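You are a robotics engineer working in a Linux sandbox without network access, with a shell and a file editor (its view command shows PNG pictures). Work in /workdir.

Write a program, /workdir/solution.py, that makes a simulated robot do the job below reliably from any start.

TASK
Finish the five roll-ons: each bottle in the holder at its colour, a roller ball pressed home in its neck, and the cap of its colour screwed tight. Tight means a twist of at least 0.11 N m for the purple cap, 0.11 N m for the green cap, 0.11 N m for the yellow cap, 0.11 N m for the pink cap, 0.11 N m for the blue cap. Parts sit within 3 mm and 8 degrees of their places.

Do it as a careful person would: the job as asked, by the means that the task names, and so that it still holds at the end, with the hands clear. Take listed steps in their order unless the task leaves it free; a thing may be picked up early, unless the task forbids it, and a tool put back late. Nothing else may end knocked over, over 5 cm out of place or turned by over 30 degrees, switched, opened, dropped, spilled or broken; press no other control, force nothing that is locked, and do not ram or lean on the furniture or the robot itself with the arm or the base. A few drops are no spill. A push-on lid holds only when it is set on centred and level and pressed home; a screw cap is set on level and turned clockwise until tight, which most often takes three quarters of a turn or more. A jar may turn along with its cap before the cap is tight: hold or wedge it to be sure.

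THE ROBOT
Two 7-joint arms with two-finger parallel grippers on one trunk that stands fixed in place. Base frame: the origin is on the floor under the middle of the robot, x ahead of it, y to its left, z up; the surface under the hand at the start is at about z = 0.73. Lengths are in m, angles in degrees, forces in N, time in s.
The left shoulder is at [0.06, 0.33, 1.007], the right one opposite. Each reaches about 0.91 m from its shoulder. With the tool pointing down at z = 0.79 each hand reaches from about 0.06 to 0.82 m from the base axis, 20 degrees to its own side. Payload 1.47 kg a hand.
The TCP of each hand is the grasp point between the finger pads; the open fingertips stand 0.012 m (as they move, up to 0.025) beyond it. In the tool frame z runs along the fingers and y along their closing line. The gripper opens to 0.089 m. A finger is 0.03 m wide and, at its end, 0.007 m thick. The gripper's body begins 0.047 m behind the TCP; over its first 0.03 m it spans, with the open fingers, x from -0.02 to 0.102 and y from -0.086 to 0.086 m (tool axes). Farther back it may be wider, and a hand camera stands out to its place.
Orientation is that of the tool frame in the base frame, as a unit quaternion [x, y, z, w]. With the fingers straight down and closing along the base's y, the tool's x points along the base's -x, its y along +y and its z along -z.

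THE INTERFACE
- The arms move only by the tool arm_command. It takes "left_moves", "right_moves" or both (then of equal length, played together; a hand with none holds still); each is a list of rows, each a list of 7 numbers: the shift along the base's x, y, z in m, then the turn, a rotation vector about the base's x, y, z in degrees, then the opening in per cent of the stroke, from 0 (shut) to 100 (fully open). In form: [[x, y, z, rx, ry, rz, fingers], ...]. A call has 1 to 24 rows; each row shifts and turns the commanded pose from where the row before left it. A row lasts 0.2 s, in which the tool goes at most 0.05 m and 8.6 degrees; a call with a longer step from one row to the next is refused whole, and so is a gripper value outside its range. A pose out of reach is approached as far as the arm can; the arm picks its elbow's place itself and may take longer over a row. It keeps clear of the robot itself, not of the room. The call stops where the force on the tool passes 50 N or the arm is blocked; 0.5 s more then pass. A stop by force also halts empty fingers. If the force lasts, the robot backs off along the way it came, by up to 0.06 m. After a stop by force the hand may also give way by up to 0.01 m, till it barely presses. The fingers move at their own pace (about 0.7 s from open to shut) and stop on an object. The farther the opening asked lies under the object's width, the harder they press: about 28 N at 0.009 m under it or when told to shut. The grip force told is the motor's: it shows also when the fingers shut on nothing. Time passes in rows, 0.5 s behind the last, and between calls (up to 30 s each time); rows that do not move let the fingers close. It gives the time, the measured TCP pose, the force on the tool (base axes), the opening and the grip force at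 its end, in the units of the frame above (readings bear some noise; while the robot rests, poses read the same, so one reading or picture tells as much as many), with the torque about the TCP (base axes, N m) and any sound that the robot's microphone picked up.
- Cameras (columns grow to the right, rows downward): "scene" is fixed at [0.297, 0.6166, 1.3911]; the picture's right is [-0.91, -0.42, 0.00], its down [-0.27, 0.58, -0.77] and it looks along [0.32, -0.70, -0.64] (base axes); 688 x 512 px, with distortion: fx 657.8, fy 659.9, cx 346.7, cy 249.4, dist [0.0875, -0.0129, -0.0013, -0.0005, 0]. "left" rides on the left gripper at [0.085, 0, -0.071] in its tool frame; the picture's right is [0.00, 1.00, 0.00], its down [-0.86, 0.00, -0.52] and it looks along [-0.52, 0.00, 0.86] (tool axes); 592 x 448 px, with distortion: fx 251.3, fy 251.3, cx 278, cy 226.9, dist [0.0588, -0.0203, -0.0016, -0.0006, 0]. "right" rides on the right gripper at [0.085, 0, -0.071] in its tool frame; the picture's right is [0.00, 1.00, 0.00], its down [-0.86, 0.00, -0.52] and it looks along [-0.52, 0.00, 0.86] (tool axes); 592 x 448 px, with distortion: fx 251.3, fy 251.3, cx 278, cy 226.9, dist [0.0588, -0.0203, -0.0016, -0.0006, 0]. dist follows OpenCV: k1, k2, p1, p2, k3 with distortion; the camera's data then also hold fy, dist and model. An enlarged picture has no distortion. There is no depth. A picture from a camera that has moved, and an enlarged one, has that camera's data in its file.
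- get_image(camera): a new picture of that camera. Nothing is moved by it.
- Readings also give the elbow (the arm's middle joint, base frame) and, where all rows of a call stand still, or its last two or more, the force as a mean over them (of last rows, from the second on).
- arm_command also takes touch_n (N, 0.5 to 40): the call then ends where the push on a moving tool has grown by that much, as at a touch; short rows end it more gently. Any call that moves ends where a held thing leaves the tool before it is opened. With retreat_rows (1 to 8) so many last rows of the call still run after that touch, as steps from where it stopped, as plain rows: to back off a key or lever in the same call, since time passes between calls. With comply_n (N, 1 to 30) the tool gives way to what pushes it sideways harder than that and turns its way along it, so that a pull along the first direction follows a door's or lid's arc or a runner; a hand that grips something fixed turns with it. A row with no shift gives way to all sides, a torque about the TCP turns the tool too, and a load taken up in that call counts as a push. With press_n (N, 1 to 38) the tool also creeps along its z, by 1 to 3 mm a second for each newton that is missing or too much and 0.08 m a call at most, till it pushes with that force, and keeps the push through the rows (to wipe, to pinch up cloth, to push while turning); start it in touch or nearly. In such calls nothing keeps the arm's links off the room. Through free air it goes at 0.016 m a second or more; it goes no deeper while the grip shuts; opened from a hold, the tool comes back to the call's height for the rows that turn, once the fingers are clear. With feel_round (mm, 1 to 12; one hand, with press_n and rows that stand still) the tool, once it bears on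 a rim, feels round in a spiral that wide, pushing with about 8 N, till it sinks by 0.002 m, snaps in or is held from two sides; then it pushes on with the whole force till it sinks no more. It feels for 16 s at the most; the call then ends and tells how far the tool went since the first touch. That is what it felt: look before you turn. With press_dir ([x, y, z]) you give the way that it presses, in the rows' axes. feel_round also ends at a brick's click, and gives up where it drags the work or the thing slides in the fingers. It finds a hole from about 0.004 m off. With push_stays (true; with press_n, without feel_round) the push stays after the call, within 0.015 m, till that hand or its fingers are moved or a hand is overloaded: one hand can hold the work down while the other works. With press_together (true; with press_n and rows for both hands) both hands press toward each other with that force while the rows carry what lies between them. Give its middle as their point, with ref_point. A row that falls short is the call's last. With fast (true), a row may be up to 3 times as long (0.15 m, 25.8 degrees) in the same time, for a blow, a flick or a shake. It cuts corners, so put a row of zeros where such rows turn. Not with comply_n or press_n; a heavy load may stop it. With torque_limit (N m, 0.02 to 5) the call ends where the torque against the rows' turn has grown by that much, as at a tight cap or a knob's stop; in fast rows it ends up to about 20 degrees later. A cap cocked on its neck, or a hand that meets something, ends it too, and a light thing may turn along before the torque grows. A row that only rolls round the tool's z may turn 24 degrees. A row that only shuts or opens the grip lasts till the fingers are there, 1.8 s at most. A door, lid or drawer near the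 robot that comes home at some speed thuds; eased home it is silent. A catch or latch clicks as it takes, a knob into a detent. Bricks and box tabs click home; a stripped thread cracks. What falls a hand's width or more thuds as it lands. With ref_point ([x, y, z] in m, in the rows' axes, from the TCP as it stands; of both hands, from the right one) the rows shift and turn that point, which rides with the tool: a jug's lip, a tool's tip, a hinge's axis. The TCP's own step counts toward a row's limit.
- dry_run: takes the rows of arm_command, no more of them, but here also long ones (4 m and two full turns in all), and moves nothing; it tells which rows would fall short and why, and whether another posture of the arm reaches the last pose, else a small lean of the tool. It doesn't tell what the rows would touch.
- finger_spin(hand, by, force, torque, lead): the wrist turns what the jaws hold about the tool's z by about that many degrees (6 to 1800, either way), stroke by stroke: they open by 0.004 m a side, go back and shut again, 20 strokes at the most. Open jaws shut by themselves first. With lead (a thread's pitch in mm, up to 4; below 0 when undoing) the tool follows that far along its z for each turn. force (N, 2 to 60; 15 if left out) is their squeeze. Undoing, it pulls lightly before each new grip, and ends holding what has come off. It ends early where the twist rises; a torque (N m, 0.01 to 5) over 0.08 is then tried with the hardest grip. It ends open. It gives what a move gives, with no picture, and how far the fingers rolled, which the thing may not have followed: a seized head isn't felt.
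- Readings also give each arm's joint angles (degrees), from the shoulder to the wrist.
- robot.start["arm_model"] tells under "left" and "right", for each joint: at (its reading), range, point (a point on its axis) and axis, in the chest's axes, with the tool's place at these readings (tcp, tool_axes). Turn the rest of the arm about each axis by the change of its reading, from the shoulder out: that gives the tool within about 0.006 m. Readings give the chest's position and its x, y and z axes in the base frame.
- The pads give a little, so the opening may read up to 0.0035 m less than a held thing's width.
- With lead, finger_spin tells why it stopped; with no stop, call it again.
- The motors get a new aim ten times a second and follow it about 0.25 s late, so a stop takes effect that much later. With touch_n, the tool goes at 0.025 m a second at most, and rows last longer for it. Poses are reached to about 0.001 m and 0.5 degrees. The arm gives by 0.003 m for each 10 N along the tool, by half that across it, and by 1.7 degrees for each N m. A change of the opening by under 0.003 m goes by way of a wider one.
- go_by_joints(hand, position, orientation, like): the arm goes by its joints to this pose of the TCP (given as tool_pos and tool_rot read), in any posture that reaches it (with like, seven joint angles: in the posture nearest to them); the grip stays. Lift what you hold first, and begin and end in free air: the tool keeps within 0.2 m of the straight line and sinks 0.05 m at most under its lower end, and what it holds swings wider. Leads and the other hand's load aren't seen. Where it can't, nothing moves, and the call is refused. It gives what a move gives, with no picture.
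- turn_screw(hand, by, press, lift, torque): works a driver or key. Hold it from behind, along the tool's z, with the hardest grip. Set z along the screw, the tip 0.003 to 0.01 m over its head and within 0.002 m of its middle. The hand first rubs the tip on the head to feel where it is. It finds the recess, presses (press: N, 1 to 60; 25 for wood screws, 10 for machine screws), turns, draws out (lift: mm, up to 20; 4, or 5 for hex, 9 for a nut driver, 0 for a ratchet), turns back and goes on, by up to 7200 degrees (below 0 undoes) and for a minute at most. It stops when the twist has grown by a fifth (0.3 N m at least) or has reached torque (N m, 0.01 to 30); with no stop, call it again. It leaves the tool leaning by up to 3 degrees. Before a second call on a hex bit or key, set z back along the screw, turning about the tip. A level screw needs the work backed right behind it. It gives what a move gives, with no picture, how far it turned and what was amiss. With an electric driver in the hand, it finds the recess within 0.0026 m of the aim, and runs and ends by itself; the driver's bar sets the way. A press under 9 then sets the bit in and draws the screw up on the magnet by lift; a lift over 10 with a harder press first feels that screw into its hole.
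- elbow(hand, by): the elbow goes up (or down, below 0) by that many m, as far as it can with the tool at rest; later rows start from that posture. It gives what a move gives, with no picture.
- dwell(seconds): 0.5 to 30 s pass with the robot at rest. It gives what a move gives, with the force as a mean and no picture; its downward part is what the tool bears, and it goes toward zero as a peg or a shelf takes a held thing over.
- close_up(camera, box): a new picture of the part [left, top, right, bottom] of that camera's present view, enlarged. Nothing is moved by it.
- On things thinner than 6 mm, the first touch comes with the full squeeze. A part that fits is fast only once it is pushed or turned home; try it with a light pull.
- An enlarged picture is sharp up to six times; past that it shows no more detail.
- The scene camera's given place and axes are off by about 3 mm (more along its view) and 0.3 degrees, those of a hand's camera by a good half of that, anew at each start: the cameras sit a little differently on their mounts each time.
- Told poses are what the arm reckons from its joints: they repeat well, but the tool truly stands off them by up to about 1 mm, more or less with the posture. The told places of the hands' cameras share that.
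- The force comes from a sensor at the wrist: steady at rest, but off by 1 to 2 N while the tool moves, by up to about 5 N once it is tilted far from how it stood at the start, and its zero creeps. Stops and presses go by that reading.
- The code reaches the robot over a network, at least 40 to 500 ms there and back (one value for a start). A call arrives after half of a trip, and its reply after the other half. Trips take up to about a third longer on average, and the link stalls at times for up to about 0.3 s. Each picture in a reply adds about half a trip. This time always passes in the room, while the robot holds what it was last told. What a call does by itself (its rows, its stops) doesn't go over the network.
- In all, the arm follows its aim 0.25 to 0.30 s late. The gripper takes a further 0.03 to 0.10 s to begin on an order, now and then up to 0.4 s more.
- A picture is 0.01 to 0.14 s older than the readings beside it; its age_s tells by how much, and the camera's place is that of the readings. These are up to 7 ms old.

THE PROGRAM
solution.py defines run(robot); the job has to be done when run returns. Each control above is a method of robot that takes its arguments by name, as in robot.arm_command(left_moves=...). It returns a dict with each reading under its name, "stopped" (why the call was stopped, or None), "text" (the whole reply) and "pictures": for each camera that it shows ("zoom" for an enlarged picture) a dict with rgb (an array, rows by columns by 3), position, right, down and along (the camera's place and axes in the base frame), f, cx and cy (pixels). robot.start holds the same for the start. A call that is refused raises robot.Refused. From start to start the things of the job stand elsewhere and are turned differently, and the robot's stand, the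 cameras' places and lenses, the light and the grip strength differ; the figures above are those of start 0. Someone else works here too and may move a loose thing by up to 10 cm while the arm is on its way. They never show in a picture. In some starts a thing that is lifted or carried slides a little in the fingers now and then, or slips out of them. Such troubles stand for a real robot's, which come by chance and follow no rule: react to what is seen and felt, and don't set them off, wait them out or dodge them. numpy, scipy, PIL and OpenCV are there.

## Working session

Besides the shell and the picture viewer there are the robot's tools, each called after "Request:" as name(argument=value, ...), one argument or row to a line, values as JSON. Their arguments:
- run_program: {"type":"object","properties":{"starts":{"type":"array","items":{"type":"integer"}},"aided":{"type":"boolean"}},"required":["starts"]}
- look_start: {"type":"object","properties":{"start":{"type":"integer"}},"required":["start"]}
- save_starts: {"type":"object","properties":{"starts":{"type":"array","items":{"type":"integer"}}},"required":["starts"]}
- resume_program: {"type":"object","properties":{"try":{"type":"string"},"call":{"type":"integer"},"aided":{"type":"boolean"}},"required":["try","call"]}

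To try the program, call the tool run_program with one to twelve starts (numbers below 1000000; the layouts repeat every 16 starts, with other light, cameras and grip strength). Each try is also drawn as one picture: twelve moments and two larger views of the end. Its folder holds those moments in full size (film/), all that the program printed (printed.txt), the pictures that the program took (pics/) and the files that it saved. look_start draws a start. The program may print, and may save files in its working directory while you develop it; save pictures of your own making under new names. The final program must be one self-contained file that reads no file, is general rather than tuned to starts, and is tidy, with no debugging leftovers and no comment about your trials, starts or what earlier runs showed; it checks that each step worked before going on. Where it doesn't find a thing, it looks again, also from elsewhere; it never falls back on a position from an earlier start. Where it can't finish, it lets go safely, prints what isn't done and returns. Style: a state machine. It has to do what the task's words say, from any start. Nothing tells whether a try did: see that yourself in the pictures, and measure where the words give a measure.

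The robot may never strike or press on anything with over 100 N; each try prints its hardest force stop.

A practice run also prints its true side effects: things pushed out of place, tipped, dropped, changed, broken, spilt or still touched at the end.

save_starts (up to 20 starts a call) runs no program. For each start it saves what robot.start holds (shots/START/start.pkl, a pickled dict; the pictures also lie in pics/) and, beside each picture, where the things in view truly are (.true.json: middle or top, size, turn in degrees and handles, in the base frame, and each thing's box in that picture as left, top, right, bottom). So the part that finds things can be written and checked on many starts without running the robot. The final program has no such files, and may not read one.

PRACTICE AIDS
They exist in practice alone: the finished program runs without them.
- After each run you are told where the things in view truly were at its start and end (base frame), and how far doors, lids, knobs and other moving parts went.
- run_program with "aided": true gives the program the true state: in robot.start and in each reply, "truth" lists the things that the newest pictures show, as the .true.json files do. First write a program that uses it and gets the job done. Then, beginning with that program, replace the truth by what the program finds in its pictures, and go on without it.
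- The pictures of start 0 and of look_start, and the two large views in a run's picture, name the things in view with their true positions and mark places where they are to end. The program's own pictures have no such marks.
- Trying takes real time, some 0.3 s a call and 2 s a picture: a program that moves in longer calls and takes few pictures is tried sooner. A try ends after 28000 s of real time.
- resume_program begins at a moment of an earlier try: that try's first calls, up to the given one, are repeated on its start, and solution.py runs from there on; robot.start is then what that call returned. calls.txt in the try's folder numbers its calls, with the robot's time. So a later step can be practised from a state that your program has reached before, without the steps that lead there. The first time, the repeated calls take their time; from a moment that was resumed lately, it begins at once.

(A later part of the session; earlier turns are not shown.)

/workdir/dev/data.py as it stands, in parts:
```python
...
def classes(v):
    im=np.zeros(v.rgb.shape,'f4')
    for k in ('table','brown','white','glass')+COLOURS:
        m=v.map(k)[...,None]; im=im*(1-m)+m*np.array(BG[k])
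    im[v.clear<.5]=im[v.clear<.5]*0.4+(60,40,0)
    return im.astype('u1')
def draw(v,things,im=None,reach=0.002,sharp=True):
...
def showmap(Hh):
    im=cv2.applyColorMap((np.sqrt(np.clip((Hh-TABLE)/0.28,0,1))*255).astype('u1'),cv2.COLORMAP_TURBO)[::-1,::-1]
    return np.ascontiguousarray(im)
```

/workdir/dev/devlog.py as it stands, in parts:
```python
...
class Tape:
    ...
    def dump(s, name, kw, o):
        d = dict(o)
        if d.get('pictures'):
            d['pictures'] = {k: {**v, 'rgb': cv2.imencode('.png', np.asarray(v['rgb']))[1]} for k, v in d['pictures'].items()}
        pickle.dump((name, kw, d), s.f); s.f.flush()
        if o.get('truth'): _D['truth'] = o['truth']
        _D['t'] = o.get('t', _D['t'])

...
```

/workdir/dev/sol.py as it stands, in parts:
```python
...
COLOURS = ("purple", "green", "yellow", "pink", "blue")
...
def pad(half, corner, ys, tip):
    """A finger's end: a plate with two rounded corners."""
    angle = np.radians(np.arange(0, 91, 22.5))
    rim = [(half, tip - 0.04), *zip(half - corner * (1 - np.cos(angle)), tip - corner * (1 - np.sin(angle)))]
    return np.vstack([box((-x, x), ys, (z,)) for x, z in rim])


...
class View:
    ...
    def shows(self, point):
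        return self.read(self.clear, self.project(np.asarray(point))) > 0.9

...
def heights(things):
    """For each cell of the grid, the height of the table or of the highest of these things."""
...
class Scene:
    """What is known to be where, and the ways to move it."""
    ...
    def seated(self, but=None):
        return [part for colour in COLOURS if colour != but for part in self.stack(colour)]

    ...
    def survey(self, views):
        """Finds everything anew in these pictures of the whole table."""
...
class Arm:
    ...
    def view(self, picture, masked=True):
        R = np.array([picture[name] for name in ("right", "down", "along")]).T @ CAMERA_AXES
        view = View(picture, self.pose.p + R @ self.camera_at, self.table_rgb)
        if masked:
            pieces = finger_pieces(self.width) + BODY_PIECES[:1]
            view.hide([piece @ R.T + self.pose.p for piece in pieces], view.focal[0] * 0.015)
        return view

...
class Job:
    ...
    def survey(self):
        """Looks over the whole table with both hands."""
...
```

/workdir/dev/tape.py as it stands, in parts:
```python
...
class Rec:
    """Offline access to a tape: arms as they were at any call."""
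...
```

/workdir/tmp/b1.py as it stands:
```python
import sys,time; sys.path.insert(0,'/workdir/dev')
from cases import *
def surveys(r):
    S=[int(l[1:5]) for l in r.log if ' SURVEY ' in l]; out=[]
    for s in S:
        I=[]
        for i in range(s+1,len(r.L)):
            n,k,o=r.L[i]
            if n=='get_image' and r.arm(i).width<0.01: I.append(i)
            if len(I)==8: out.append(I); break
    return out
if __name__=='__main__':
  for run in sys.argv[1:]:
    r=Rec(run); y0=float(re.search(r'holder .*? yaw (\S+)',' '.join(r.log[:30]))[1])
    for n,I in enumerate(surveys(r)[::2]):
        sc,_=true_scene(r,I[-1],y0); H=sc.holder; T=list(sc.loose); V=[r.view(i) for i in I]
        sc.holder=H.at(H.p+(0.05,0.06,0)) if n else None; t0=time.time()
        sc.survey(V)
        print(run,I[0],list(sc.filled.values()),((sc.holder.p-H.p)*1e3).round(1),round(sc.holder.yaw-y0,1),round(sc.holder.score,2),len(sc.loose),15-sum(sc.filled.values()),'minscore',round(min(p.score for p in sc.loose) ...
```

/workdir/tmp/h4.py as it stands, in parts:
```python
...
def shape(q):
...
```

Request:
run_program(
  starts=[18,19,20,21,22,25],
  aided=true,
)

```text
start 18: the program ran to its end; ended at 1515 s after 812 calls; force stops 0; side effects: none; picture: runs/017_start18/film.png
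truly, at the start (base frame, m): bottle holder middle [0.52, -0.069, 0.746], turned -86.0 degrees; purple bottle middle [0.52, 0.145, 0.766], turned 48.0 degrees; green bottle middle [0.588, 0.19, 0.766], turned -69.0 degrees; yellow bottle middle [0.547, 0.284, 0.766], turned -51.0 degrees; pink bottle middle [0.389, 0.003, 0.766], turned -110.0 degrees; blue bottle middle [0.594, 0.121, 0.766], turned -23.0 degrees; roller ball middle [0.649, 0.131, 0.743], turned -51.0 degrees; purple cap middle [0.564, -0.262, 0.747], turned 6.0 degrees; roller ball middle [0.67, -0.018, 0.75], turned 90.0 degrees; green cap middle [0.616, -0.195, 0.747], turned -2.0 degrees; roller ball middle [0.611, -0.02, 0.743], turned -2.0 degrees; yellow cap middle [0.373, -0.245, 0.747], turned -17.0 degrees; roller ball middle [0.67, -0.102, 0.75], turned 90.0 degrees; pink cap middle [0.64, -0.362, 0.747], turned -118.0 degrees; roller ball middle [0.744, -0.157, 0.743], turned 72.0 degrees; blue cap middle [0.561, -0.328, 0.747], turned -141.0 degrees
truly, at the end (base frame, m): bottle holder middle [0.52, -0.069, 0.746], turned -86.0 degrees; purple bottle middle [0.514, 0.046, 0.778], turned 4.0 degrees; green bottle middle [0.517, -0.012, 0.778], turned -175.0 degrees; yellow bottle middle [0.521, -0.07, 0.778], turned -87.0 degrees; pink bottle middle [0.524, -0.127, 0.778], turned -175.0 degrees; blue bottle middle [0.528, -0.185, 0.778], turned -86.0 degrees; purple cap middle [0.514, 0.046, 0.818], turned 97.0 degrees; green cap middle [0.517, -0.012, 0.818], turned 27.0 degrees; yellow cap middle [0.521, -0.07, 0.818], turned -3.0 degrees; roller ball middle [0.635, -0.005, 0.738], turned 163.0 degrees; pink cap middle [0.524, -0.127, 0.818], turned -86.0 degrees; blue cap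 middle [0.561, -0.328, 0.747], turned -141.0 degrees; thumb nut middle [0.5, 0.425, 0.737], turned 90.0 degrees; thumb nut middle [0.5, 0.367, 0.737], turned 90.0 degrees; thumb nut middle [0.556, 0.425, 0.737], turned 90.0 degrees; blue peg middle [0.34, -0.728, 0.754], turned 90.0 degrees
carry: the blue bottle is no longer in the fingers
carry: the roller ball is no longer in the fingers
grasp: the fingers did not shut on the roller ball
choose: there is no way to take the roller ball
choose: there is no way to take the roller ball
choose: there is no way to take the roller ball
approach: the roller ball is not where it was
approach: the roller ball is not where it was
choose: there is no way to take the roller ball
choose: no ball for the blue roll-on is to be seen
choose: there is no way to take the roller ball
check: the green stack has 0 parts, not 3
check: the green stack has 3 parts, not 0
check: the green stack has 0 parts, not 3
check: the holder is not where it was
check: the green stack has 3 parts, not 0
Not done: the green roll-on (the ball is loose).
Not done: the blue roll-on (no ball, no cap).
3 of 5 roll-ons are finished.

start 19: the program ran to its end; ended at 1907 s after 1074 calls; force stops 0; side effects: none; picture: runs/017_start19/film.png
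truly, at the start (base frame, m): bottle holder middle [0.504, -0.046, 0.746], turned -86.0 degrees; purple bottle middle [0.502, 0.307, 0.766], turned 55.0 degrees; green bottle middle [0.665, 0.154, 0.766], turned -128.0 degrees; yellow bottle middle [0.626, 0.289, 0.766], turned 171.0 degrees; pink bottle middle [0.34, 0.081, 0.766], turned -132.0 degrees; blue bottle middle [0.566, 0.175, 0.766], turned 162.0 degrees; roller ball middle [0.583, 0.046, 0.743], turned 143.0 degrees; purple cap middle [0.603, -0.277, 0.747], turned 83.0 degrees; roller ball middle [0.614, 0.128, 0.743], turned 116.0 degrees; green cap middle [0.676, -0.206, 0.747], turned -2.0 degrees; roller ball middle [0.665, -0.056, 0.75], turned 93.0 degrees; yellow cap middle [0.527, -0.271, 0.747], turned -171.0 degrees; roller ball middle [0.725, -0.055, 0.743], turned 32.0 degrees; pink cap middle [0.732, -0.188, 0.747], turned -144.0 degrees; roller ball middle [0.745, -0.122, 0.743], turned 148.0 degrees; blue cap middle [0.587, -0.331, 0.747], turned -137.0 degrees
truly, at the end (base frame, m): bottle holder middle [0.504, -0.046, 0.746], turned -86.0 degrees; purple bottle middle [0.495, 0.07, 0.778], turned 93.0 degrees; green bottle middle [0.5, 0.012, 0.778], turned -176.0 degrees; yellow bottle middle [0.504, -0.046, 0.778], turned -177.0 degrees; pink bottle middle [0.508, -0.104, 0.778], turned -178.0 degrees; blue bottle middle [0.512, -0.162, 0.778], turned 92.0 degrees; purple cap middle [0.495, 0.07, 0.818], turned 126.0 degrees; green cap middle [0.5, 0.012, 0.818], turned 43.0 degrees; yellow cap middle [0.504, -0.046, 0.819], turned 144.0 degrees; pink cap middle [0.508, -0.104, 0.818], turned 172.0 degrees; blue cap middle [0.512, -0.162, 0.819], turned -151.0 degrees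; thumb nut middle [0.5, 0.425, 0.737], turned 90.0 degrees; thumb nut middle [0.5, 0.367, 0.737], turned 90.0 degrees; thumb nut middle [0.556, 0.425, 0.737], turned 90.0 degrees; blue peg middle [0.34, -0.728, 0.754], turned 90.0 degrees; thumb nut middle [0.556, 0.367, 0.737], turned 90.0 degrees
carry: the yellow bottle is no longer in the fingers
carry: the roller ball is no longer in the fingers
carry: the roller ball is no longer in the fingers
carry: the yellow cap is no longer in the fingers
carry: the pink cap is no longer in the fingers
choose: there is no way to take the yellow cap
choose: there is no way to take the yellow cap
check: the green stack has 0 parts, not 3
check: the holder is not where it was
check: the holder is not where it was
check: the holder is not where it was
check: the holder is not where it was
check: the holder is not where it was
check: the holder is not where it was
check: the holder is not where it was
check: the holder is not where it was
check: the holder is not where it was
check: the holder is not where it was
check: the holder is not where it was
check: the holder is not where it was
check: the holder is not where it was
check: the holder is not where it was
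Not done: the green roll-on (no bottle, no ball, no cap).
4 of 5 roll-ons are finished.

start 20: the program ran to its end; ended at 1745 s after 909 calls; force stops 0; side effects: none; picture: runs/017_start20/film.png
truly, at the start (base frame, m): bottle holder middle [0.457, -0.01, 0.746], turned 121.0 degrees; purple bottle middle [0.609, 0.191, 0.766], turned -25.0 degrees; green bottle middle [0.681, 0.155, 0.766], turned 179.0 degrees; yellow bottle middle [0.598, 0.289, 0.766], turned -168.0 degrees; pink bottle middle [0.501, 0.215, 0.766], turned 79.0 degrees; blue bottle middle [0.625, 0.09, 0.766], turned 84.0 degrees; roller ball middle [0.722, 0.08, 0.743], turned 70.0 degrees; purple cap middle [0.681, -0.279, 0.747], turned 61.0 degrees; roller ball middle [0.735, 0.003, 0.743], turned 81.0 degrees; green cap middle [0.583, -0.263, 0.747], turned 131.0 degrees; roller ball middle [0.724, -0.047, 0.743], turned 58.0 degrees; yellow cap middle [0.425, -0.249, 0.747], turned 11.0 degrees; roller ball middle [0.727, -0.132, 0.743], turned 79.0 degrees; pink cap middle [0.73, -0.245, 0.747], turned 176.0 degrees; roller ball middle [0.631, -0.22, 0.743], turned -165.0 degrees; blue cap middle [0.514, -0.253, 0.747], turned -160.0 degrees
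truly, at the end (base frame, m): bottle holder middle [0.457, -0.01, 0.746], turned 121.0 degrees; purple bottle middle [0.517, -0.11, 0.778], turned -59.0 degrees; green bottle middle [0.487, -0.06, 0.778], turned 29.0 degrees; yellow bottle middle [0.458, -0.01, 0.778], turned -60.0 degrees; pink bottle middle [0.428, 0.04, 0.778], turned 32.0 degrees; blue bottle middle [0.398, 0.089, 0.778], turned 32.0 degrees; roller ball middle [0.458, -0.01, 0.818], turned 100.0 degrees; purple cap middle [0.517, -0.11, 0.818], turned 126.0 degrees; roller ball middle [0.398, 0.089, 0.818], turned 155.0 degrees; green cap middle [0.487, -0.06, 0.819], turned 162.0 degrees; roller ball middle [0.487, -0.06, 0.818], turned 87.0 degrees; yellow cap middle [0.458, -0.01, 0.818], turned 56.0 degrees; roller ball middle [0.428, 0.04, 0.818], turned 104.0 degrees; pink cap middle [0.428, 0.04, 0.818], turned -122.0 degrees; blue cap middle [0.398, 0.089, 0.818], turned -129.0 degrees; thumb nut middle [0.5, 0.425, 0.737], turned 90.0 degrees
grasp: the left arm was stopped on its way: stopped in row 7 (left hand): the held thing left the tool; the commanded pose is now the measured one
carry: the green bottle is no longer in the fingers
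carry: the yellow bottle is no longer in the fingers
check: the blue stack has 0 parts, not 1
check: the blue stack has 1 parts, not 0
carry: the green bottle is no longer in the fingers
carry: the green bottle is no longer in the fingers
grasp: the fingers touched something on their way to the yellow bottle
carry: the roller ball is no longer in the fingers
grasp: the fingers did not shut on the roller ball
grasp: the fingers did not shut on the yellow cap
5 of 5 roll-ons are finished.

start 21: the program ran to its end; ended at 1548 s after 753 calls; force stops 0; side effects: none; picture: runs/017_start21/film.png
truly, at the start (base frame, m): bottle holder middle [0.496, -0.004, 0.746], turned -90.0 degrees; purple bottle middle [0.492, 0.321, 0.766], turned 45.0 degrees; green bottle middle [0.608, 0.281, 0.766], turned 4.0 degrees; yellow bottle middle [0.675, 0.325, 0.766], turned -167.0 degrees; pink bottle middle [0.481, 0.211, 0.766], turned 22.0 degrees; blue bottle middle [0.694, 0.194, 0.766], turned -95.0 degrees; roller ball middle [0.63, 0.13, 0.743], turned -112.0 degrees; purple cap middle [0.621, -0.295, 0.747], turned 108.0 degrees; roller ball middle [0.581, 0.116, 0.743], turned -115.0 degrees; green cap middle [0.525, -0.213, 0.747], turned -73.0 degrees; roller ball middle [0.67, -0.01, 0.75], turned 90.0 degrees; yellow cap middle [0.33, -0.106, 0.747], turned -110.0 degrees; roller ball middle [0.595, -0.165, 0.743], turned 167.0 degrees; pink cap middle [0.59, -0.228, 0.747], turned 98.0 degrees; roller ball middle [0.652, -0.247, 0.743], turned -7.0 degrees; blue cap middle [0.406, -0.288, 0.747], turned 81.0 degrees
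truly, at the end (base frame, m): bottle holder middle [0.496, -0.004, 0.746], turned -90.0 degrees; purple bottle middle [0.495, 0.112, 0.778], turned -1.0 degrees; green bottle middle [0.496, 0.054, 0.778], turned 0.0 degrees; yellow bottle middle [0.496, -0.003, 0.778], turned 90.0 degrees; pink bottle middle [0.496, -0.061, 0.778], turned -1.0 degrees; blue bottle middle [0.497, -0.12, 0.778], turned 179.0 degrees; purple cap middle [0.495, 0.112, 0.818], turned 145.0 degrees; green cap middle [0.496, 0.054, 0.818], turned -13.0 degrees; yellow cap middle [0.496, -0.003, 0.818], turned 137.0 degrees; pink cap middle [0.496, -0.061, 0.819], turned 113.0 degrees; blue cap middle [0.497, -0.12, 0.819], turned 107.0 degrees; thumb nut middle [0.5, 0.475, 0.737], turned 90.0 degrees; thumb nut middle [0.5, 0.417, 0.737], turned 90.0 degrees; blue peg middle [0.34, -0.678, 0.754], turned 90.0 degrees; thumb nut middle [0.556, 0.475, 0.737], turned 90.0 degrees; thumb nut middle [0.556, 0.417, 0.737], turned 90.0 degrees
carry: the roller ball is no longer in the fingers
carry: the yellow cap is no longer in the fingers
carry: the purple cap is no longer in the fingers
check: the purple stack has 3 parts, not 2
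carry: the blue cap is no longer in the fingers
check: the blue stack has 3 parts, not 2
carry: the yellow cap is no longer in the fingers
5 of 5 roll-ons are finished.

start 22: the program ran to its end; ended at 1094 s after 519 calls; force stops 0; side effects: none; picture: runs/017_start22/film.png
truly, at the start (base frame, m): bottle holder middle [0.563, 0.023, 0.746], turned 60.0 degrees; purple bottle middle [0.539, 0.307, 0.766], turned 18.0 degrees; green bottle middle [0.781, 0.224, 0.766], turned 64.0 degrees; yellow bottle middle [0.683, 0.352, 0.766], turned -155.0 degrees; pink bottle middle [0.626, 0.284, 0.766], turned 148.0 degrees; blue bottle middle [0.682, 0.249, 0.766], turned 113.0 degrees; roller ball middle [0.827, 0.007, 0.743], turned 115.0 degrees; purple cap middle [0.757, -0.332, 0.747], turned -77.0 degrees; roller ball middle [0.706, -0.088, 0.743], turned -4.0 degrees; green cap middle [0.653, -0.233, 0.747], turned 101.0 degrees; roller ball middle [0.702, 0.038, 0.743], turned -74.0 degrees; yellow cap middle [0.626, -0.163, 0.747], turned -70.0 degrees; roller ball middle [0.724, -0.053, 0.743], turned 177.0 degrees; pink cap middle [0.729, -0.266, 0.747], turned 75.0 degrees; roller ball middle [0.837, -0.094, 0.743], turned 60.0 degrees; blue cap middle [0.532, -0.215, 0.747], turned 72.0 degrees
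truly, at the end (base frame, m): bottle holder middle [0.563, 0.023, 0.746], turned 60.0 degrees; purple bottle middle [0.506, -0.077, 0.778], turned -31.0 degrees; green bottle middle [0.534, -0.027, 0.778], turned -30.0 degrees; yellow bottle middle [0.564, 0.023, 0.778], turned 150.0 degrees; pink bottle middle [0.592, 0.074, 0.778], turned -120.0 degrees; blue bottle middle [0.621, 0.124, 0.778], turned 60.0 degrees; purple cap middle [0.506, -0.077, 0.819], turned 47.0 degrees; green cap middle [0.534, -0.027, 0.818], turned 115.0 degrees; yellow cap middle [0.564, 0.023, 0.818], turned -54.0 degrees; pink cap middle [0.592, 0.074, 0.818], turned 103.0 degrees; blue cap middle [0.621, 0.124, 0.818], turned 87.0 degrees; blue peg middle [0.44, -0.678, 0.754], turned 90.0 degrees; thumb nut middle [0.6, 0.475, 0.737], turned 90.0 degrees; thumb nut middle [0.6, 0.417, 0.737], turned 90.0 degrees; peg strip middle [0.53, -0.678, 0.74], turned -90.0 degrees; thumb nut middle [0.656, 0.475, 0.737], turned 90.0 degrees
carry: the purple cap is no longer in the fingers
5 of 5 roll-ons are finished.

start 25: the program ran to its end; ended at 1816 s after 825 calls; force stops 0; side effects: bottle purple was dropped, not set down; bottle pink was dropped, not set down; bottle blue was dropped, not set down; picture: runs/017_start25/film.png
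truly, at the start (base frame, m): bottle holder middle [0.472, 0.004, 0.746], turned -57.0 degrees; purple bottle middle [0.543, 0.357, 0.766], turned -124.0 degrees; green bottle middle [0.573, 0.205, 0.766], turned 129.0 degrees; yellow bottle middle [0.676, 0.146, 0.766], turned -25.0 degrees; pink bottle middle [0.476, 0.197, 0.766], turned -176.0 degrees; blue bottle middle [0.561, 0.277, 0.766], turned 87.0 degrees; roller ball middle [0.616, 0.126, 0.743], turned -42.0 degrees; purple cap middle [0.594, -0.352, 0.747], turned -11.0 degrees; roller ball middle [0.665, -0.003, 0.75], turned 88.0 degrees; green cap middle [0.607, -0.223, 0.747], turned 22.0 degrees; roller ball middle [0.719, -0.012, 0.743], turned -121.0 degrees; yellow cap middle [0.532, -0.214, 0.747], turned -44.0 degrees; roller ball middle [0.722, -0.067, 0.743], turned 7.0 degrees; pink cap middle [0.658, -0.232, 0.747], turned -88.0 degrees; roller ball middle [0.713, -0.123, 0.743], turned 7.0 degrees; blue cap middle [0.657, -0.316, 0.747], turned 131.0 degrees
truly, at the end (base frame, m): bottle holder middle [0.472, 0.004, 0.746], turned -57.0 degrees; purple bottle middle [0.409, 0.101, 0.778], turned -147.0 degrees; green bottle middle [0.44, 0.053, 0.778], turned 123.0 degrees; yellow bottle middle [0.472, 0.004, 0.778], turned -57.0 degrees; pink bottle middle [0.504, -0.044, 0.778], turned 122.0 degrees; blue bottle middle [0.535, -0.093, 0.778], turned 33.0 degrees; roller ball middle [0.409, 0.101, 0.818], turned -58.0 degrees; purple cap middle [0.409, 0.101, 0.818], turned 47.0 degrees; roller ball middle [0.535, -0.093, 0.818], turned 73.0 degrees; green cap middle [0.44, 0.053, 0.818], turned 52.0 degrees; roller ball middle [0.504, -0.044, 0.818], turned -152.0 degrees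; yellow cap middle [0.472, 0.004, 0.818], turned -29.0 degrees; pink cap middle [0.504, -0.044, 0.818], turned -76.0 degrees; blue cap middle [0.535, -0.093, 0.819], turned 162.0 degrees; thumb nut middle [0.5, 0.475, 0.737], turned 90.0 degrees; thumb nut middle [0.5, 0.417, 0.737], turned 90.0 degrees
carry: the pink bottle is no longer in the fingers
carry: the blue bottle is no longer in the fingers
carry: the blue bottle is no longer in the fingers
carry: the pink bottle is no longer in the fingers
check: the pink stack has 1 parts, not 0
carry: the purple bottle is no longer in the fingers
choose: no bottle for the blue roll-on is to be seen
check: the holder is not where it was
check: the holder is not where it was
check: the holder is not where it was
check: the holder is not where it was
check: the holder is not where it was
grasp: the fingers did not shut on the blue bottle
5 of 5 roll-ons are finished.
```

```bash
cd /workdir; for s in 18 19 20 25; do echo == $s; grep -E -B3 'stack has|holder is not' runs/017_start$s/dev.txt | cut -c1-170 | head -24; done
```

```text
== 18
[ 632 1183.5] CHECK green right
[ 636 1185.8]      holder [ 0.5208 -0.0698  0.7305] yaw -86.3 score 0.82 | err [ 0.8 -0.8  0.5] true yaw -86 tilt 0
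[ 636 1185.8]     count 0 [0.26, 0.0, 0.95]
[ 636 1185.8]   !! Trouble the green stack has 0 parts, not 3
--
[ 655 1213.3] CHECK green left
[ 659 1221.9]      holder [ 0.5207 -0.0689  0.7302] yaw -86.3 score 0.88 | err [0.7 0.1 0.2] true yaw -86 tilt 0
[ 659 1221.9]     count 3 [0.75, 0.0, 0.94]
[ 659 1221.9]   !! Trouble the green stack has 3 parts, not 0
--
[ 722 1375.9] CHECK green right
[ 726 1379.3]      holder [ 0.5206 -0.0696  0.7306] yaw -86.2 score 0.84 | err [ 0.6 -0.6  0.6] true yaw -86 tilt 0
[ 726 1379.3]     count 0 [0.25, 0.0, 0.95]
[ 726 1379.3]   !! Trouble the green stack has 0 parts, not 3
--
[ 745 1407.4]      roller ball [0.9205 0.5967 0.7384] yaw 66 tilt 97.0 score 0.72 | err [285.5 601.7   0.4] true yaw 163 tilt 97
[ 745 1407.4]      blue cap [ 0.5609 -0.3292  0.7475] yaw 0 tilt 0.0 score 0.88 | err [-0.1 -1.2  0.5] true yaw -141 tilt 0
[ 745 1407.4] CHECK green left
[ 749 1415.0]   !! Trouble the holder is not where it was
--
[ 768 1442.5] CHECK green right
[ 772 1449.8]      holder [ 0.521  -0.0698  0.7303] yaw -86.4 score 0.89 | err [ 1.  -0.8  0.3] true yaw -86 tilt 0
[ 772 1449.8]     count 3 [0.75, 0.0, 0.94]
[ 772 1449.8]   !! Trouble the green stack has 3 parts, not 0
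== 19
[ 713 1379.8] CHECK green right
[ 717 1383.2]      holder [ 0.5047 -0.0456  0.7303] yaw -85.8 score 0.83 | err [0.7 0.4 0.3] true yaw -86 tilt 0
[ 717 1383.2]     count 0 [0.28, 0.0, 0.96]
[ 717 1383.2]   !! Trouble the green stack has 0 parts, not 3
--
[ 736 1410.5]      holder [ 0.5053 -0.0451  0.73  ] yaw -85.9 score 0.77 | err [1.3 0.9 0. ] true yaw -86 tilt 0
[ 736 1410.5]      roller ball [0.9246 0.5999 0.7384] yaw -122 tilt 97.0 score 0.62 | err [429.6 529.9 -79.6] true yaw 140 tilt 0
[ 736 1410.5] CHECK green left
[ 740 1417.0]   !! Trouble the holder is not where it was
--
[ 759 1443.8]      holder [ 0.5054 -0.0451  0.73  ] yaw -85.9 score 0.77 | err [1.4 0.9 0. ] true yaw -86 tilt 0
[ 759 1443.8]      roller ball [0.6857 0.3649 0.7384] yaw 177 tilt 97.0 score 0.60 | err [190.7 294.9 -79.6] true yaw 140 tilt 0
[ 759 1443.8] CHECK green right
[ 763 1450.3]   !! Trouble the holder is not where it was
--
[ 782 1476.6]      holder [ 0.5051 -0.0449  0.73  ] yaw -85.9 score 0.80 | err [1.1 1.1 0. ] true yaw -86 tilt 0
[ 782 1476.6]      roller ball [0.6236 0.3638 0.7384] yaw -180 tilt 97.0 score 0.61 | err [128.6 293.8 -79.6] true yaw 140 tilt 0
[ 782 1476.6] CHECK green left
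[ 786 1483.1]   !! Trouble the holder is not where it was
--
[ 805 1510.0]      holder [ 0.5053 -0.0451  0.73  ] yaw -85.9 score 0.77 | err [1.3 0.9 0. ] true yaw -86 tilt 0
[ 805 1510.0]      roller ball [0.6225 0.3682 0.7384] yaw -180 tilt 97.0 score 0.63 | err [127.5 298.2 -79.6] true yaw 140 tilt 0
[ 805 1510.0] CHECK green right
[ 809 1517.3]   !! Trouble the holder is not where it was
== 20
[ 212  357.1] CHECK blue left
[ 216  359.6]      holder [ 0.4579 -0.0101  0.7302] yaw -239.2 score 0.84 | err [ 0.9 -0.1  0.2] true yaw 121 tilt 0
[ 216  359.6]     count 0 [0.3, 0.0, 0.0]
[ 216  359.6]   !! Trouble the blue stack has 0 parts, not 1
--
[ 235  385.9] CHECK blue right
[ 239  399.6]      holder [ 0.4578 -0.0098  0.73  ] yaw -239.3 score 0.92 | err [0.8 0.2 0. ] true yaw 121 tilt 0
[ 239  399.6]     count 1 [0.88, 0.0, 0.0]
[ 239  399.6]   !! Trouble the blue stack has 1 parts, not 0
== 25
[ 163  333.6] CHECK pink right
[ 167  348.9]      holder [0.4715 0.0049 0.7304] yaw -56.7 score 0.63 | err [-0.5  0.9  0.4] true yaw -57 tilt 0
[ 167  348.9]     count 1 [0.9, 0.03, 0.02]
[ 167  348.9]   !! Trouble the pink stack has 1 parts, not 0
--
[ 357  699.9]      pink cap [ 0.6579 -0.2298  0.7475] yaw 0 tilt 0.0 score 0.93 | err [-0.1  2.2  0.5] true yaw -88 tilt 0
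[ 357  699.9]      blue cap [ 0.6583 -0.3147  0.7475] yaw 0 tilt 0.0 score 0.85 | err [1.3 1.3 0.5] true yaw 131 tilt 0
[ 357  699.9] CHECK blue right
[ 361  709.5]   !! Trouble the holder is not where it was
--
[ 380  742.5]      blue bottle [ 0.6587 -0.3074  0.7447] yaw -94 tilt 90.0 score 0.34 | err [ 126.7 -204.4  -46.3] true yaw 33 tilt 20
[ 380  742.5]      blue cap [ 0.6578 -0.3146  0.7475] yaw 0 tilt 0.0 score 0.97 | err [0.8 1.4 0.5] true yaw 131 tilt 0
[ 380  742.5] CHECK blue left
[ 384  753.1]   !! Trouble the holder is not where it was
--
[ 402  785.0]      pink cap [ 0.6579 -0.2304  0.7475] yaw 0 tilt 0.0 score 0.93 | err [-0.1  1.6  0.5] true yaw -88 tilt 0
[ 402  785.0]      blue cap [ 0.6577 -0.3146  0.7475] yaw 0 tilt 0.0 score 0.93 | err [0.7 1.4 0.5] true yaw 131 tilt 0
[ 402  785.0] CHECK blue right
[ 406  794.9]   !! Trouble the holder is not where it was
--
[ 424  825.6]      pink cap [ 0.6581 -0.2299  0.7475] yaw 0 tilt 0.0 score 0.94 | err [0.1 2.1 0.5] true yaw -88 tilt 0
[ 424  825.6]      blue cap [ 0.6584 -0.3146  0.7475] yaw 0 tilt 0.0 score 0.84 | err [1.4 1.4 0.5] true yaw 131 tilt 0
[ 424  825.6] CHECK blue left
[ 428  836.6]   !! Trouble the holder is not where it was
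```

```bash
cd /workdir && cat > tmp/g4.py <<'E'
import sys,time; sys.path.insert(0,'/workdir/dev'); sys.path.insert(0,'/workdir/tmp')
from cases import *
ims=[]
for a in sys.argv[1:]:
    run,i=a.split(':'); r=Rec(run); i=int(i)
    ims.append(np.vstack([bgr(r.view(i-1)),bgr(r.view(i)),classes(r.view(i))]))
im=np.hstack(ims); cv2.imwrite('tmp/a.png',cv2.resize(im,None,fx=min(1,1800/im.shape[1]),fy=min(1,1800/im.shape[1]),interpolation=cv2.INTER_AREA))
E
python3 tmp/g4.py 017_start18:636 017_start19:740 017_start20:216 017_start25:361
```

```text
(no output)
```

View /workdir/tmp/a.png

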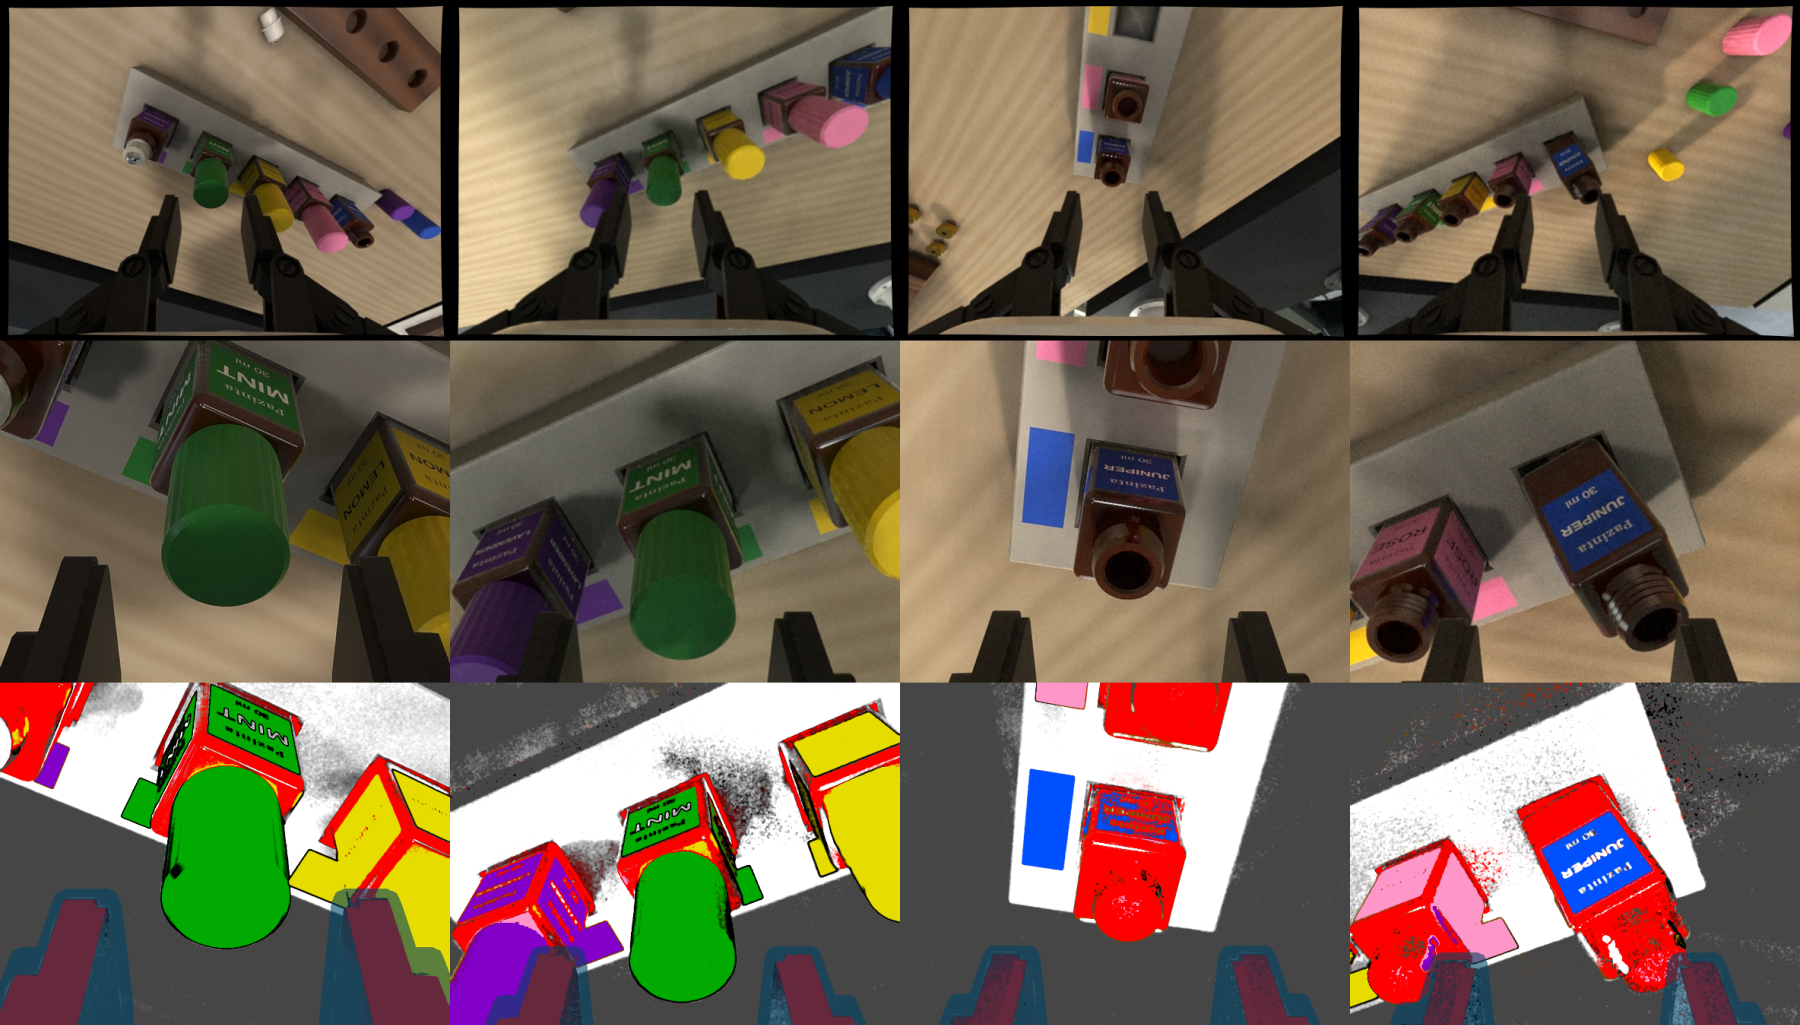

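```bash
cd /workdir && grep -E 'CHAOS|blue bottle|!!|count|let go|arm_command' runs/017_start25/dev.txt | awk -F'[][ ]+' '$2>300 && $2<560' | cut -c1-210; echo; grep -E 'CHAOS|!!|PLAN roller|refit roller' runs/017_start18/dev.txt | cut -c1-200 | head -30; echo; grep -E 'CHAOS|!!|yellow cap' runs/017_start19/dev.txt | awk -F'[][ ]+' '$2>450 && $2<720' | cut -c1-200
```

```text
[ 308  619.5]     arm_command 5  [] [0.3724, 0.2786, 0.7946] [0.5, 0.6, -0.6] 0.03
[ 309  623.5]     arm_command 3 stopped in row 16 (left hand): the force on the tool changed by as much as was asked; the  [] [0.3725, 0.2787, 0.7851] [0.8, 0.6, 0.5] 0.03
[ 309  623.5]     let go [-0.8  0.3  0.3] w 0.03
[ 317  637.9]     arm_command 5  [] [0.3606, 0.282, 0.7913] [0.5, 0.4, 0.7] 0.0451
[ 329  654.4]     arm_command 5  [] [0.4081, 0.1, 0.8292] [0.2, 0.6, -0.3] 0.03
[ 330  658.9]     arm_command 6 stopped in row 19 (left hand): the force on the tool changed by as much as was asked; the  [] [0.4092, 0.1012, 0.8036] [0.2, 0.6, 0.6] 0.03
[ 330  658.9]     let go [ 0.7  0.5 -0.4] w 0.03
[ 336  665.2]     count 1 [0.83, 0.0, 0.0]
[ 336  665.2]   !! Trouble no bottle for the blue roll-on is to be seen
[ 361  709.5]   !! Trouble the holder is not where it was
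[ 380  742.5]      blue bottle [ 0.6587 -0.3074  0.7447] yaw -94 tilt 90.0 score 0.34 | err [ 126.7 -204.4  -46.3] true yaw 33 tilt 20
[ 384  753.1]   !! Trouble the holder is not where it was
[ 406  794.9]   !! Trouble the holder is not where it was
[ 428  836.6]   !! Trouble the holder is not where it was
[ 447  870.1]      blue bottle [ 0.6588 -0.3088  0.7447] yaw -95 tilt 90.0 score 0.33 | err [ 126.8 -205.8  -46.3] true yaw 33 tilt 20
[ 451  880.7]   !! Trouble the holder is not where it was
[ 471  914.4]      blue bottle [ 0.5319 -0.102   0.798 ] yaw 32 tilt 0.0 score 0.34 | err [-0.1  1.   7. ] true yaw 33 tilt 20
[ 475  924.8]     count 0 [0.0, 0.3, 0.15]
[ 475  924.8] PLAN blue bottle left cost 4.6 grip [ 0.5319 -0.102   0.8238] 302/0 open 0.045 -> None [ 0.36   -0.18    0.7918] 300/0
[ 479  930.0]     refit blue bottle [ 0.5337 -0.1113  0.7979] yaw 19 tilt 0.0 score 0.34 | err [ 1.7 -8.3  6.9] true yaw 33 tilt 20
[ 481  936.0]     arm_command 5  [] [0.5345, -0.1111, 0.8233] [0.9, 0.3, 1.0] 0.0448
[ 483  939.4]   !! Trouble the fingers did not shut on the blue bottle
[ 503  972.7]      blue bottle [ 0.5357 -0.0916  0.778 ] yaw 31 tilt 0.0 score 0.71 | err [0.7 1.4 0. ] true yaw 31 tilt 0
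[ 503  972.7] PLAN blue bottle left cost 4.6 grip [ 0.5357 -0.0916  0.8038] 301/0 open 0.045 -> None [ 0.36   -0.18    0.7918] 300/0
[ 509  989.1]     refit blue bottle [ 0.5358 -0.092   0.778 ] yaw 31 tilt 0.0 score 0.81 | err [0.8 1.  0. ] true yaw 31 tilt 0
[ 511  995.6]     arm_command 5  [] [0.5364, -0.0919, 0.8033] [1.1, 0.5, 0.7] 0.0451
[ 517 1003.5]     held blue bottle [ 0.3603 -0.1796  0.8875] yaw 30 tilt 0.3 score 0.65 | err [ 0.3  0.4 -0.5] true yaw 30 tilt 0 in hand [-0.   0.1 25.8] w 0.03
[ 519 1011.4]     arm_command 5  [] [0.3601, -0.1795, 0.7985] [1.2, 0.4, 0.0] 0.03
[ 520 1015.1]     arm_command 3 stopped in row 15 (left hand): the force on the tool changed by as much as was asked; the  [] [0.3603, -0.1799, 0.7916] [1.1, 0.4, 1.2] 0.03
[ 520 1015.1]     let go [ 0.3  0.1 -0.2] w 0.03
[ 522 1019.0] PLAN blue bottle left cost 0.0 grip [ 0.3603 -0.1798  0.7918] 300/0 open 0.045 -> blue [ 0.5356 -0.0918  0.8038] -57/0
[ 526 1022.0]     refit blue bottle [ 0.36   -0.1799  0.766 ] yaw 30 tilt 0.0 score 0.95 | err [1.  0.1 0. ] true yaw 30 tilt 0
[ 528 1029.2]     arm_command 5  [] [0.3601, -0.1797, 0.7924] [0.7, 0.4, 0.7] 0.0451
[ 534 1037.0]     held blue bottle [ 0.536  -0.0916  0.8877] yaw 32 tilt 0.3 score 0.79 | err [ 1.   0.4 -0.3] true yaw 33 tilt 0 in hand [ 0.2 -0.1 26.9] w 0.03
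[ 538 1041.8]     held blue bottle [ 0.5352 -0.092   0.8182] yaw 33 tilt 0.4 score 0.70 | err [0.2 1.  0.2] true yaw 33 tilt 0 in hand [ 0.1 -0.1 27. ] w 0.03
[ 540 1045.9]     arm_command 5  [] [0.5352, -0.0915, 0.8301] [0.6, 0.6, 0.0] 0.03
[ 541 1050.5]     arm_command 6 stopped in row 19 (left hand): the force on the tool changed by as much as was asked; the  [] [0.5357, -0.0925, 0.8048] [0.9, 0.6, 1.0] 0.03
[ 541 1050.5]     let go [ 0.6 -0.5 -0.3] w 0.03
[ 547 1056.7]     count 1 [0.85, 0.01, 0.0]
[ 547 1056.7]     seated blue bottle [ 0.5358 -0.0927  0.7773] yaw -57 tilt 0.0 score 0.68 | err [ 0.8  1.3 -0.7] true yaw 33 tilt 0 off [-0.1  0.2 -0.9]
[ 553 1072.4]     arm_command 5  [] [0.6161, 0.1265, 0.7668] [1.2, 0.3, 1.0] 0.03

[ 142  227.8] CHAOS drop blue bottle 0.85 [ 0.5359 -0.1363  0.9146]
[ 234  386.7] PLAN roller ball right cost 0.0 grip [ 0.6701 -0.1019  0.7739] 15/0 open 0.03 -> yellow [ 0.5202 -0.0695  0.8414] 30/0
[ 238  392.7]     refit roller ball [ 0.67   -0.1021  0.75  ] yaw 0 tilt 0.0 score 0.93 | err [-0.  -0.1 -0. ] true yaw 90 tilt 0
[ 243  404.7] CHAOS drop roller ball 0.85 [ 0.543  -0.0744  0.8893]
[ 270  444.6] PLAN roller ball left cost 0.0 grip [0.6486 0.1311 0.7669] 345/0 open 0.03 -> pink [ 0.5238 -0.1273  0.8414] 315/0
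[ 274  450.9]     refit roller ball [0.6489 0.1307 0.743 ] yaw 0 tilt 0.0 score 0.83 | err [-0.1 -0.3  0. ] true yaw -51 tilt 0
[ 291  478.6] PLAN roller ball left cost 0.4 grip [ 0.6669 -0.0161  0.7745] 330/8 open 0.03 -> purple [0.5104 0.0482 0.8423] 330/8
[ 295  484.0]     refit roller ball [ 0.6698 -0.0179  0.75  ] yaw 0 tilt 0.0 score 0.92 | err [-0.2  0.1 -0. ] true yaw 90 tilt 0
[ 312  509.9] PLAN roller ball right cost 0.8 grip [ 0.7369 -0.1582  0.7668] 15/16 open 0.03 -> yellow [ 0.5149 -0.0727  0.8422] 30/16
[ 317  520.8]     refit roller ball [ 0.7438 -0.1572  0.743 ] yaw 0 tilt 0.0 score 0.97 | err [-0.2 -0.2  0. ] true yaw 72 tilt 0
[ 334  547.9] PLAN roller ball right cost 3.1 grip [ 0.6081 -0.0292  0.7661] 75/24 open 0.03 -> green [ 0.5118 -0.0208  0.8413] 60/24
[ 338  553.0]     refit roller ball [ 0.6115 -0.0205  0.743 ] yaw 0 tilt 0.0 score 0.97 | err [ 0.5 -0.5  0. ] true yaw -1 tilt 0
[ 355  579.7] PLAN roller ball left cost 26.6 grip [ 0.6193 -0.0245  0.7601] -110/-24 open 0.023 -> None [0.5882 0.1947 0.7601] -75/-24
[ 360  590.3]     refit roller ball [ 0.6282 -0.0026  0.7384] yaw -109 tilt 97.0 score 0.69 | err [ 0.2 -0.6  0.4] true yaw 161 tilt 97
[ 364  600.5]   !! Trouble the fingers did not shut on the roller ball
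[ 385  631.3]   !! Trouble there is no way to take the roller ball
[ 403  660.0]   !! Trouble there is no way to take the roller ball
[ 421  688.9]   !! Trouble there is no way to take the roller ball
[ 439  718.9] PLAN roller ball left cost 20.7 grip [0.6713 0.3624 0.7571] 14/0 open 0.03 -> None [0.6344 0.1894 0.7571] 285/0
[ 443  728.3]     refit roller ball [0.6798 0.3593 0.7384] yaw -81 tilt 97.0 score 0.48 | err [166.8 312.3 -79.6] true yaw 92 tilt 1
[ 443  728.3]   !! Trouble the roller ball is not where it was
[ 462  754.8] PLAN roller ball left cost 0.4 grip [0.6166 0.3614 0.7671] 15/8 open 0.03 -> blue [ 0.5248 -0.1828  0.8421] 315/8
[ 468  767.8]     refit roller ball [0.618  0.359  0.7384] yaw -79 tilt 97.0 score 0.51 | err [105.  312.  -79.6] true yaw 92 tilt 1
[ 468  767.8]   !! Trouble the roller ball is not where it was
[ 487  794.6]   !! Trouble there is no way to take the roller ball
[ 505  824.1]   !! Trouble no ball for the blue roll-on is to be seen
[ 528  861.6]   !! Trouble there is no way to take the roller ball
[ 636 1185.8]   !! Trouble the green stack has 0 parts, not 3
[ 659 1221.9]   !! Trouble the green stack has 3 parts, not 0
[ 726 1379.3]   !! Trouble the green stack has 0 parts, not 3

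[ 456  717.5]      yellow cap [ 0.5248 -0.2368  0.7429] yaw -86 tilt 90.0 score 1.00 | err [ 1.8  1.2 -0.1] true yaw -176 tilt 90
[ 558 1039.2] CHAOS drop pink cap 0.85 [ 0.5394 -0.1184  0.8911]
[ 581 1070.2]      yellow cap [ 0.5247 -0.2371  0.7429] yaw 93 tilt 90.0 score 0.76 | err [ 1.7  0.9 -0.1] true yaw -176 tilt 90
[ 615 1170.5]   !! Trouble there is no way to take the yellow cap
[ 634 1198.3]      yellow cap [ 0.5246 -0.2365  0.7429] yaw 94 tilt 90.0 score 0.65 | err [ 1.6  1.5 -0.1] true yaw -176 tilt 90
[ 634 1198.3]   !! Trouble there is no way to take the yellow cap
[ 655 1227.5]      yellow cap [ 0.5248 -0.2367  0.7429] yaw -86 tilt 90.0 score 0.60 | err [ 1.8  1.3 -0.1] true yaw -176 tilt 90
[ 655 1227.5] PLAN yellow cap right cost 16.3 grip [ 0.526  -0.2549  0.7584] 94/52 open 0.041 -> None [ 0.5615 -0.32    0.7658] 0/-38
[ 661 1239.5]     refit yellow cap [ 0.5231 -0.238   0.7429] yaw -86 tilt 90.0 score 0.99 | err [ 0.1  0.  -0.1] true yaw -176 tilt 90
[ 671 1257.6]     held yellow cap [ 0.5465 -0.3198  0.8695] yaw -180 tilt 0.2 score 0.88 | err [-0.5  0.2 -0.5] true yaw 114 tilt 0 in hand [-0.9 -0.  23.3] w 0.0256
[ 676 1270.9] PLAN yellow cap right cost 0.0 grip [ 0.5462 -0.3197  0.7691] 0/0 open 0.041 -> yellow [ 0.5052 -0.0448  0.8396] 30/0
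[ 684 1285.0]     refit yellow cap [ 0.5477 -0.3197  0.7475] yaw 0 tilt 0.0 score 1.00 | err [0.7 0.3 0.5] true yaw 114 tilt 0
[ 692 1299.0]     held yellow cap [ 0.5043 -0.0452  0.8702] yaw 30 tilt 0.2 score 0.96 | err [ 0.3 -0.2  0.2] true yaw 144 tilt 0 in hand [-0.2 -0.  20.2] w 0.0256
[ 701 1311.0]     seated yellow cap [ 0.5053 -0.045   0.8253] yaw -86 tilt 0.0 score 0.97 | err [1.3 0.  1.3] true yaw 144 tilt 0 off [0.7 0.2 6.8]
[ 709 1376.0]     seated yellow cap [ 0.5052 -0.0454  0.8195] yaw -86 tilt 0.0 score 0.94 | err [1.2 0.6 0.5] true yaw 144 tilt 0 off [ 0.3 -0.1  0.7]
[ 717 1383.2]   !! Trouble the green stack has 0 parts, not 3
```

```bash
cd /workdir && cat > tmp/g5.py <<'E'
import sys,time; sys.path.insert(0,'/workdir/dev'); sys.path.insert(0,'/workdir/tmp')
from b1 import *
def resurvey(run,call,filled):
    r=Rec(run); I=[I for I in surveys(r) if I[0]<call][-1]; V=[r.view(i) for i in I]
    sc=Scene(); sc.survey([r.view(i) for i in surveys(r)[0]]); sc.filled=dict(zip(COLOURS,filled)); sc.survey(V); return sc,V
if __name__=='__main__':
    sc,V=resurvey('017_start19',634,[3,3,2,3,3]); pickle.dump((sc.holder,sc.rack,sc.loose,sc.strangers,sc.filled),open('tmp/hard_19.pkl','wb'))
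    print([(str(p),p.middle,p.yaw,p.score) for p in sc.loose])
    a=showmap(np.maximum(sc.strangers,heights(sc.fixtures+sc.seated()+sc.loose))); b=showmap(sc.strangers)
    ims=[draw(v,sc.loose) for v in V if v.shows(sc.loose[0].middle)][:3]
    sc,V=resurvey('017_start18',403,[2,2,2,2,1]); pickle.dump((sc.holder,sc.rack,sc.loose,sc.strangers,sc.filled),open('tmp/hard_18.pkl','wb'))
    print([(str(p),p.middle,p.yaw,p.score) for p in sc.loose])
    c=showmap(np.maximum(sc.strangers,heights(sc.fixtures+sc.seated()+sc.loose)))
    top=np.hstack([a,b,c]); bot=np.hstack(ims); bot=np.pad(bot,((0,0),(0,top.shape[1]-bot.shape[1]),(0,0)))
    cv2.imwrite('tmp/a.png',np.vstack([top,bot]))
E
python3 tmp/g5.py
```

```text
[('yellow cap', array([ 0.5246, -0.2365,  0.7429]), 94.49026430317925, np.float32(0.8453731))]
[('purple cap', array([ 0.5639, -0.2624,  0.7475]), 0.0, np.float32(0.8329186)), ('green cap', array([ 0.6185, -0.2002,  0.7475]), 0.0, np.float32(0.92459744)), ('yellow cap', array([ 0.3727, -0.2452,  0.7475]), 0.0, np.float32(0.99100935)), ('pink cap', array([ 0.6398, -0.3631,  0.7475]), 0.0, np.float32(0.9573205)), ('roller ball', array([ 0.6348, -0.0043,  0.7384]), -115.78865171666361, np.float32(0.91808504)), ('blue cap', array([ 0.5608, -0.3289,  0.7475]), 0.0, np.float32(0.838598))]
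```

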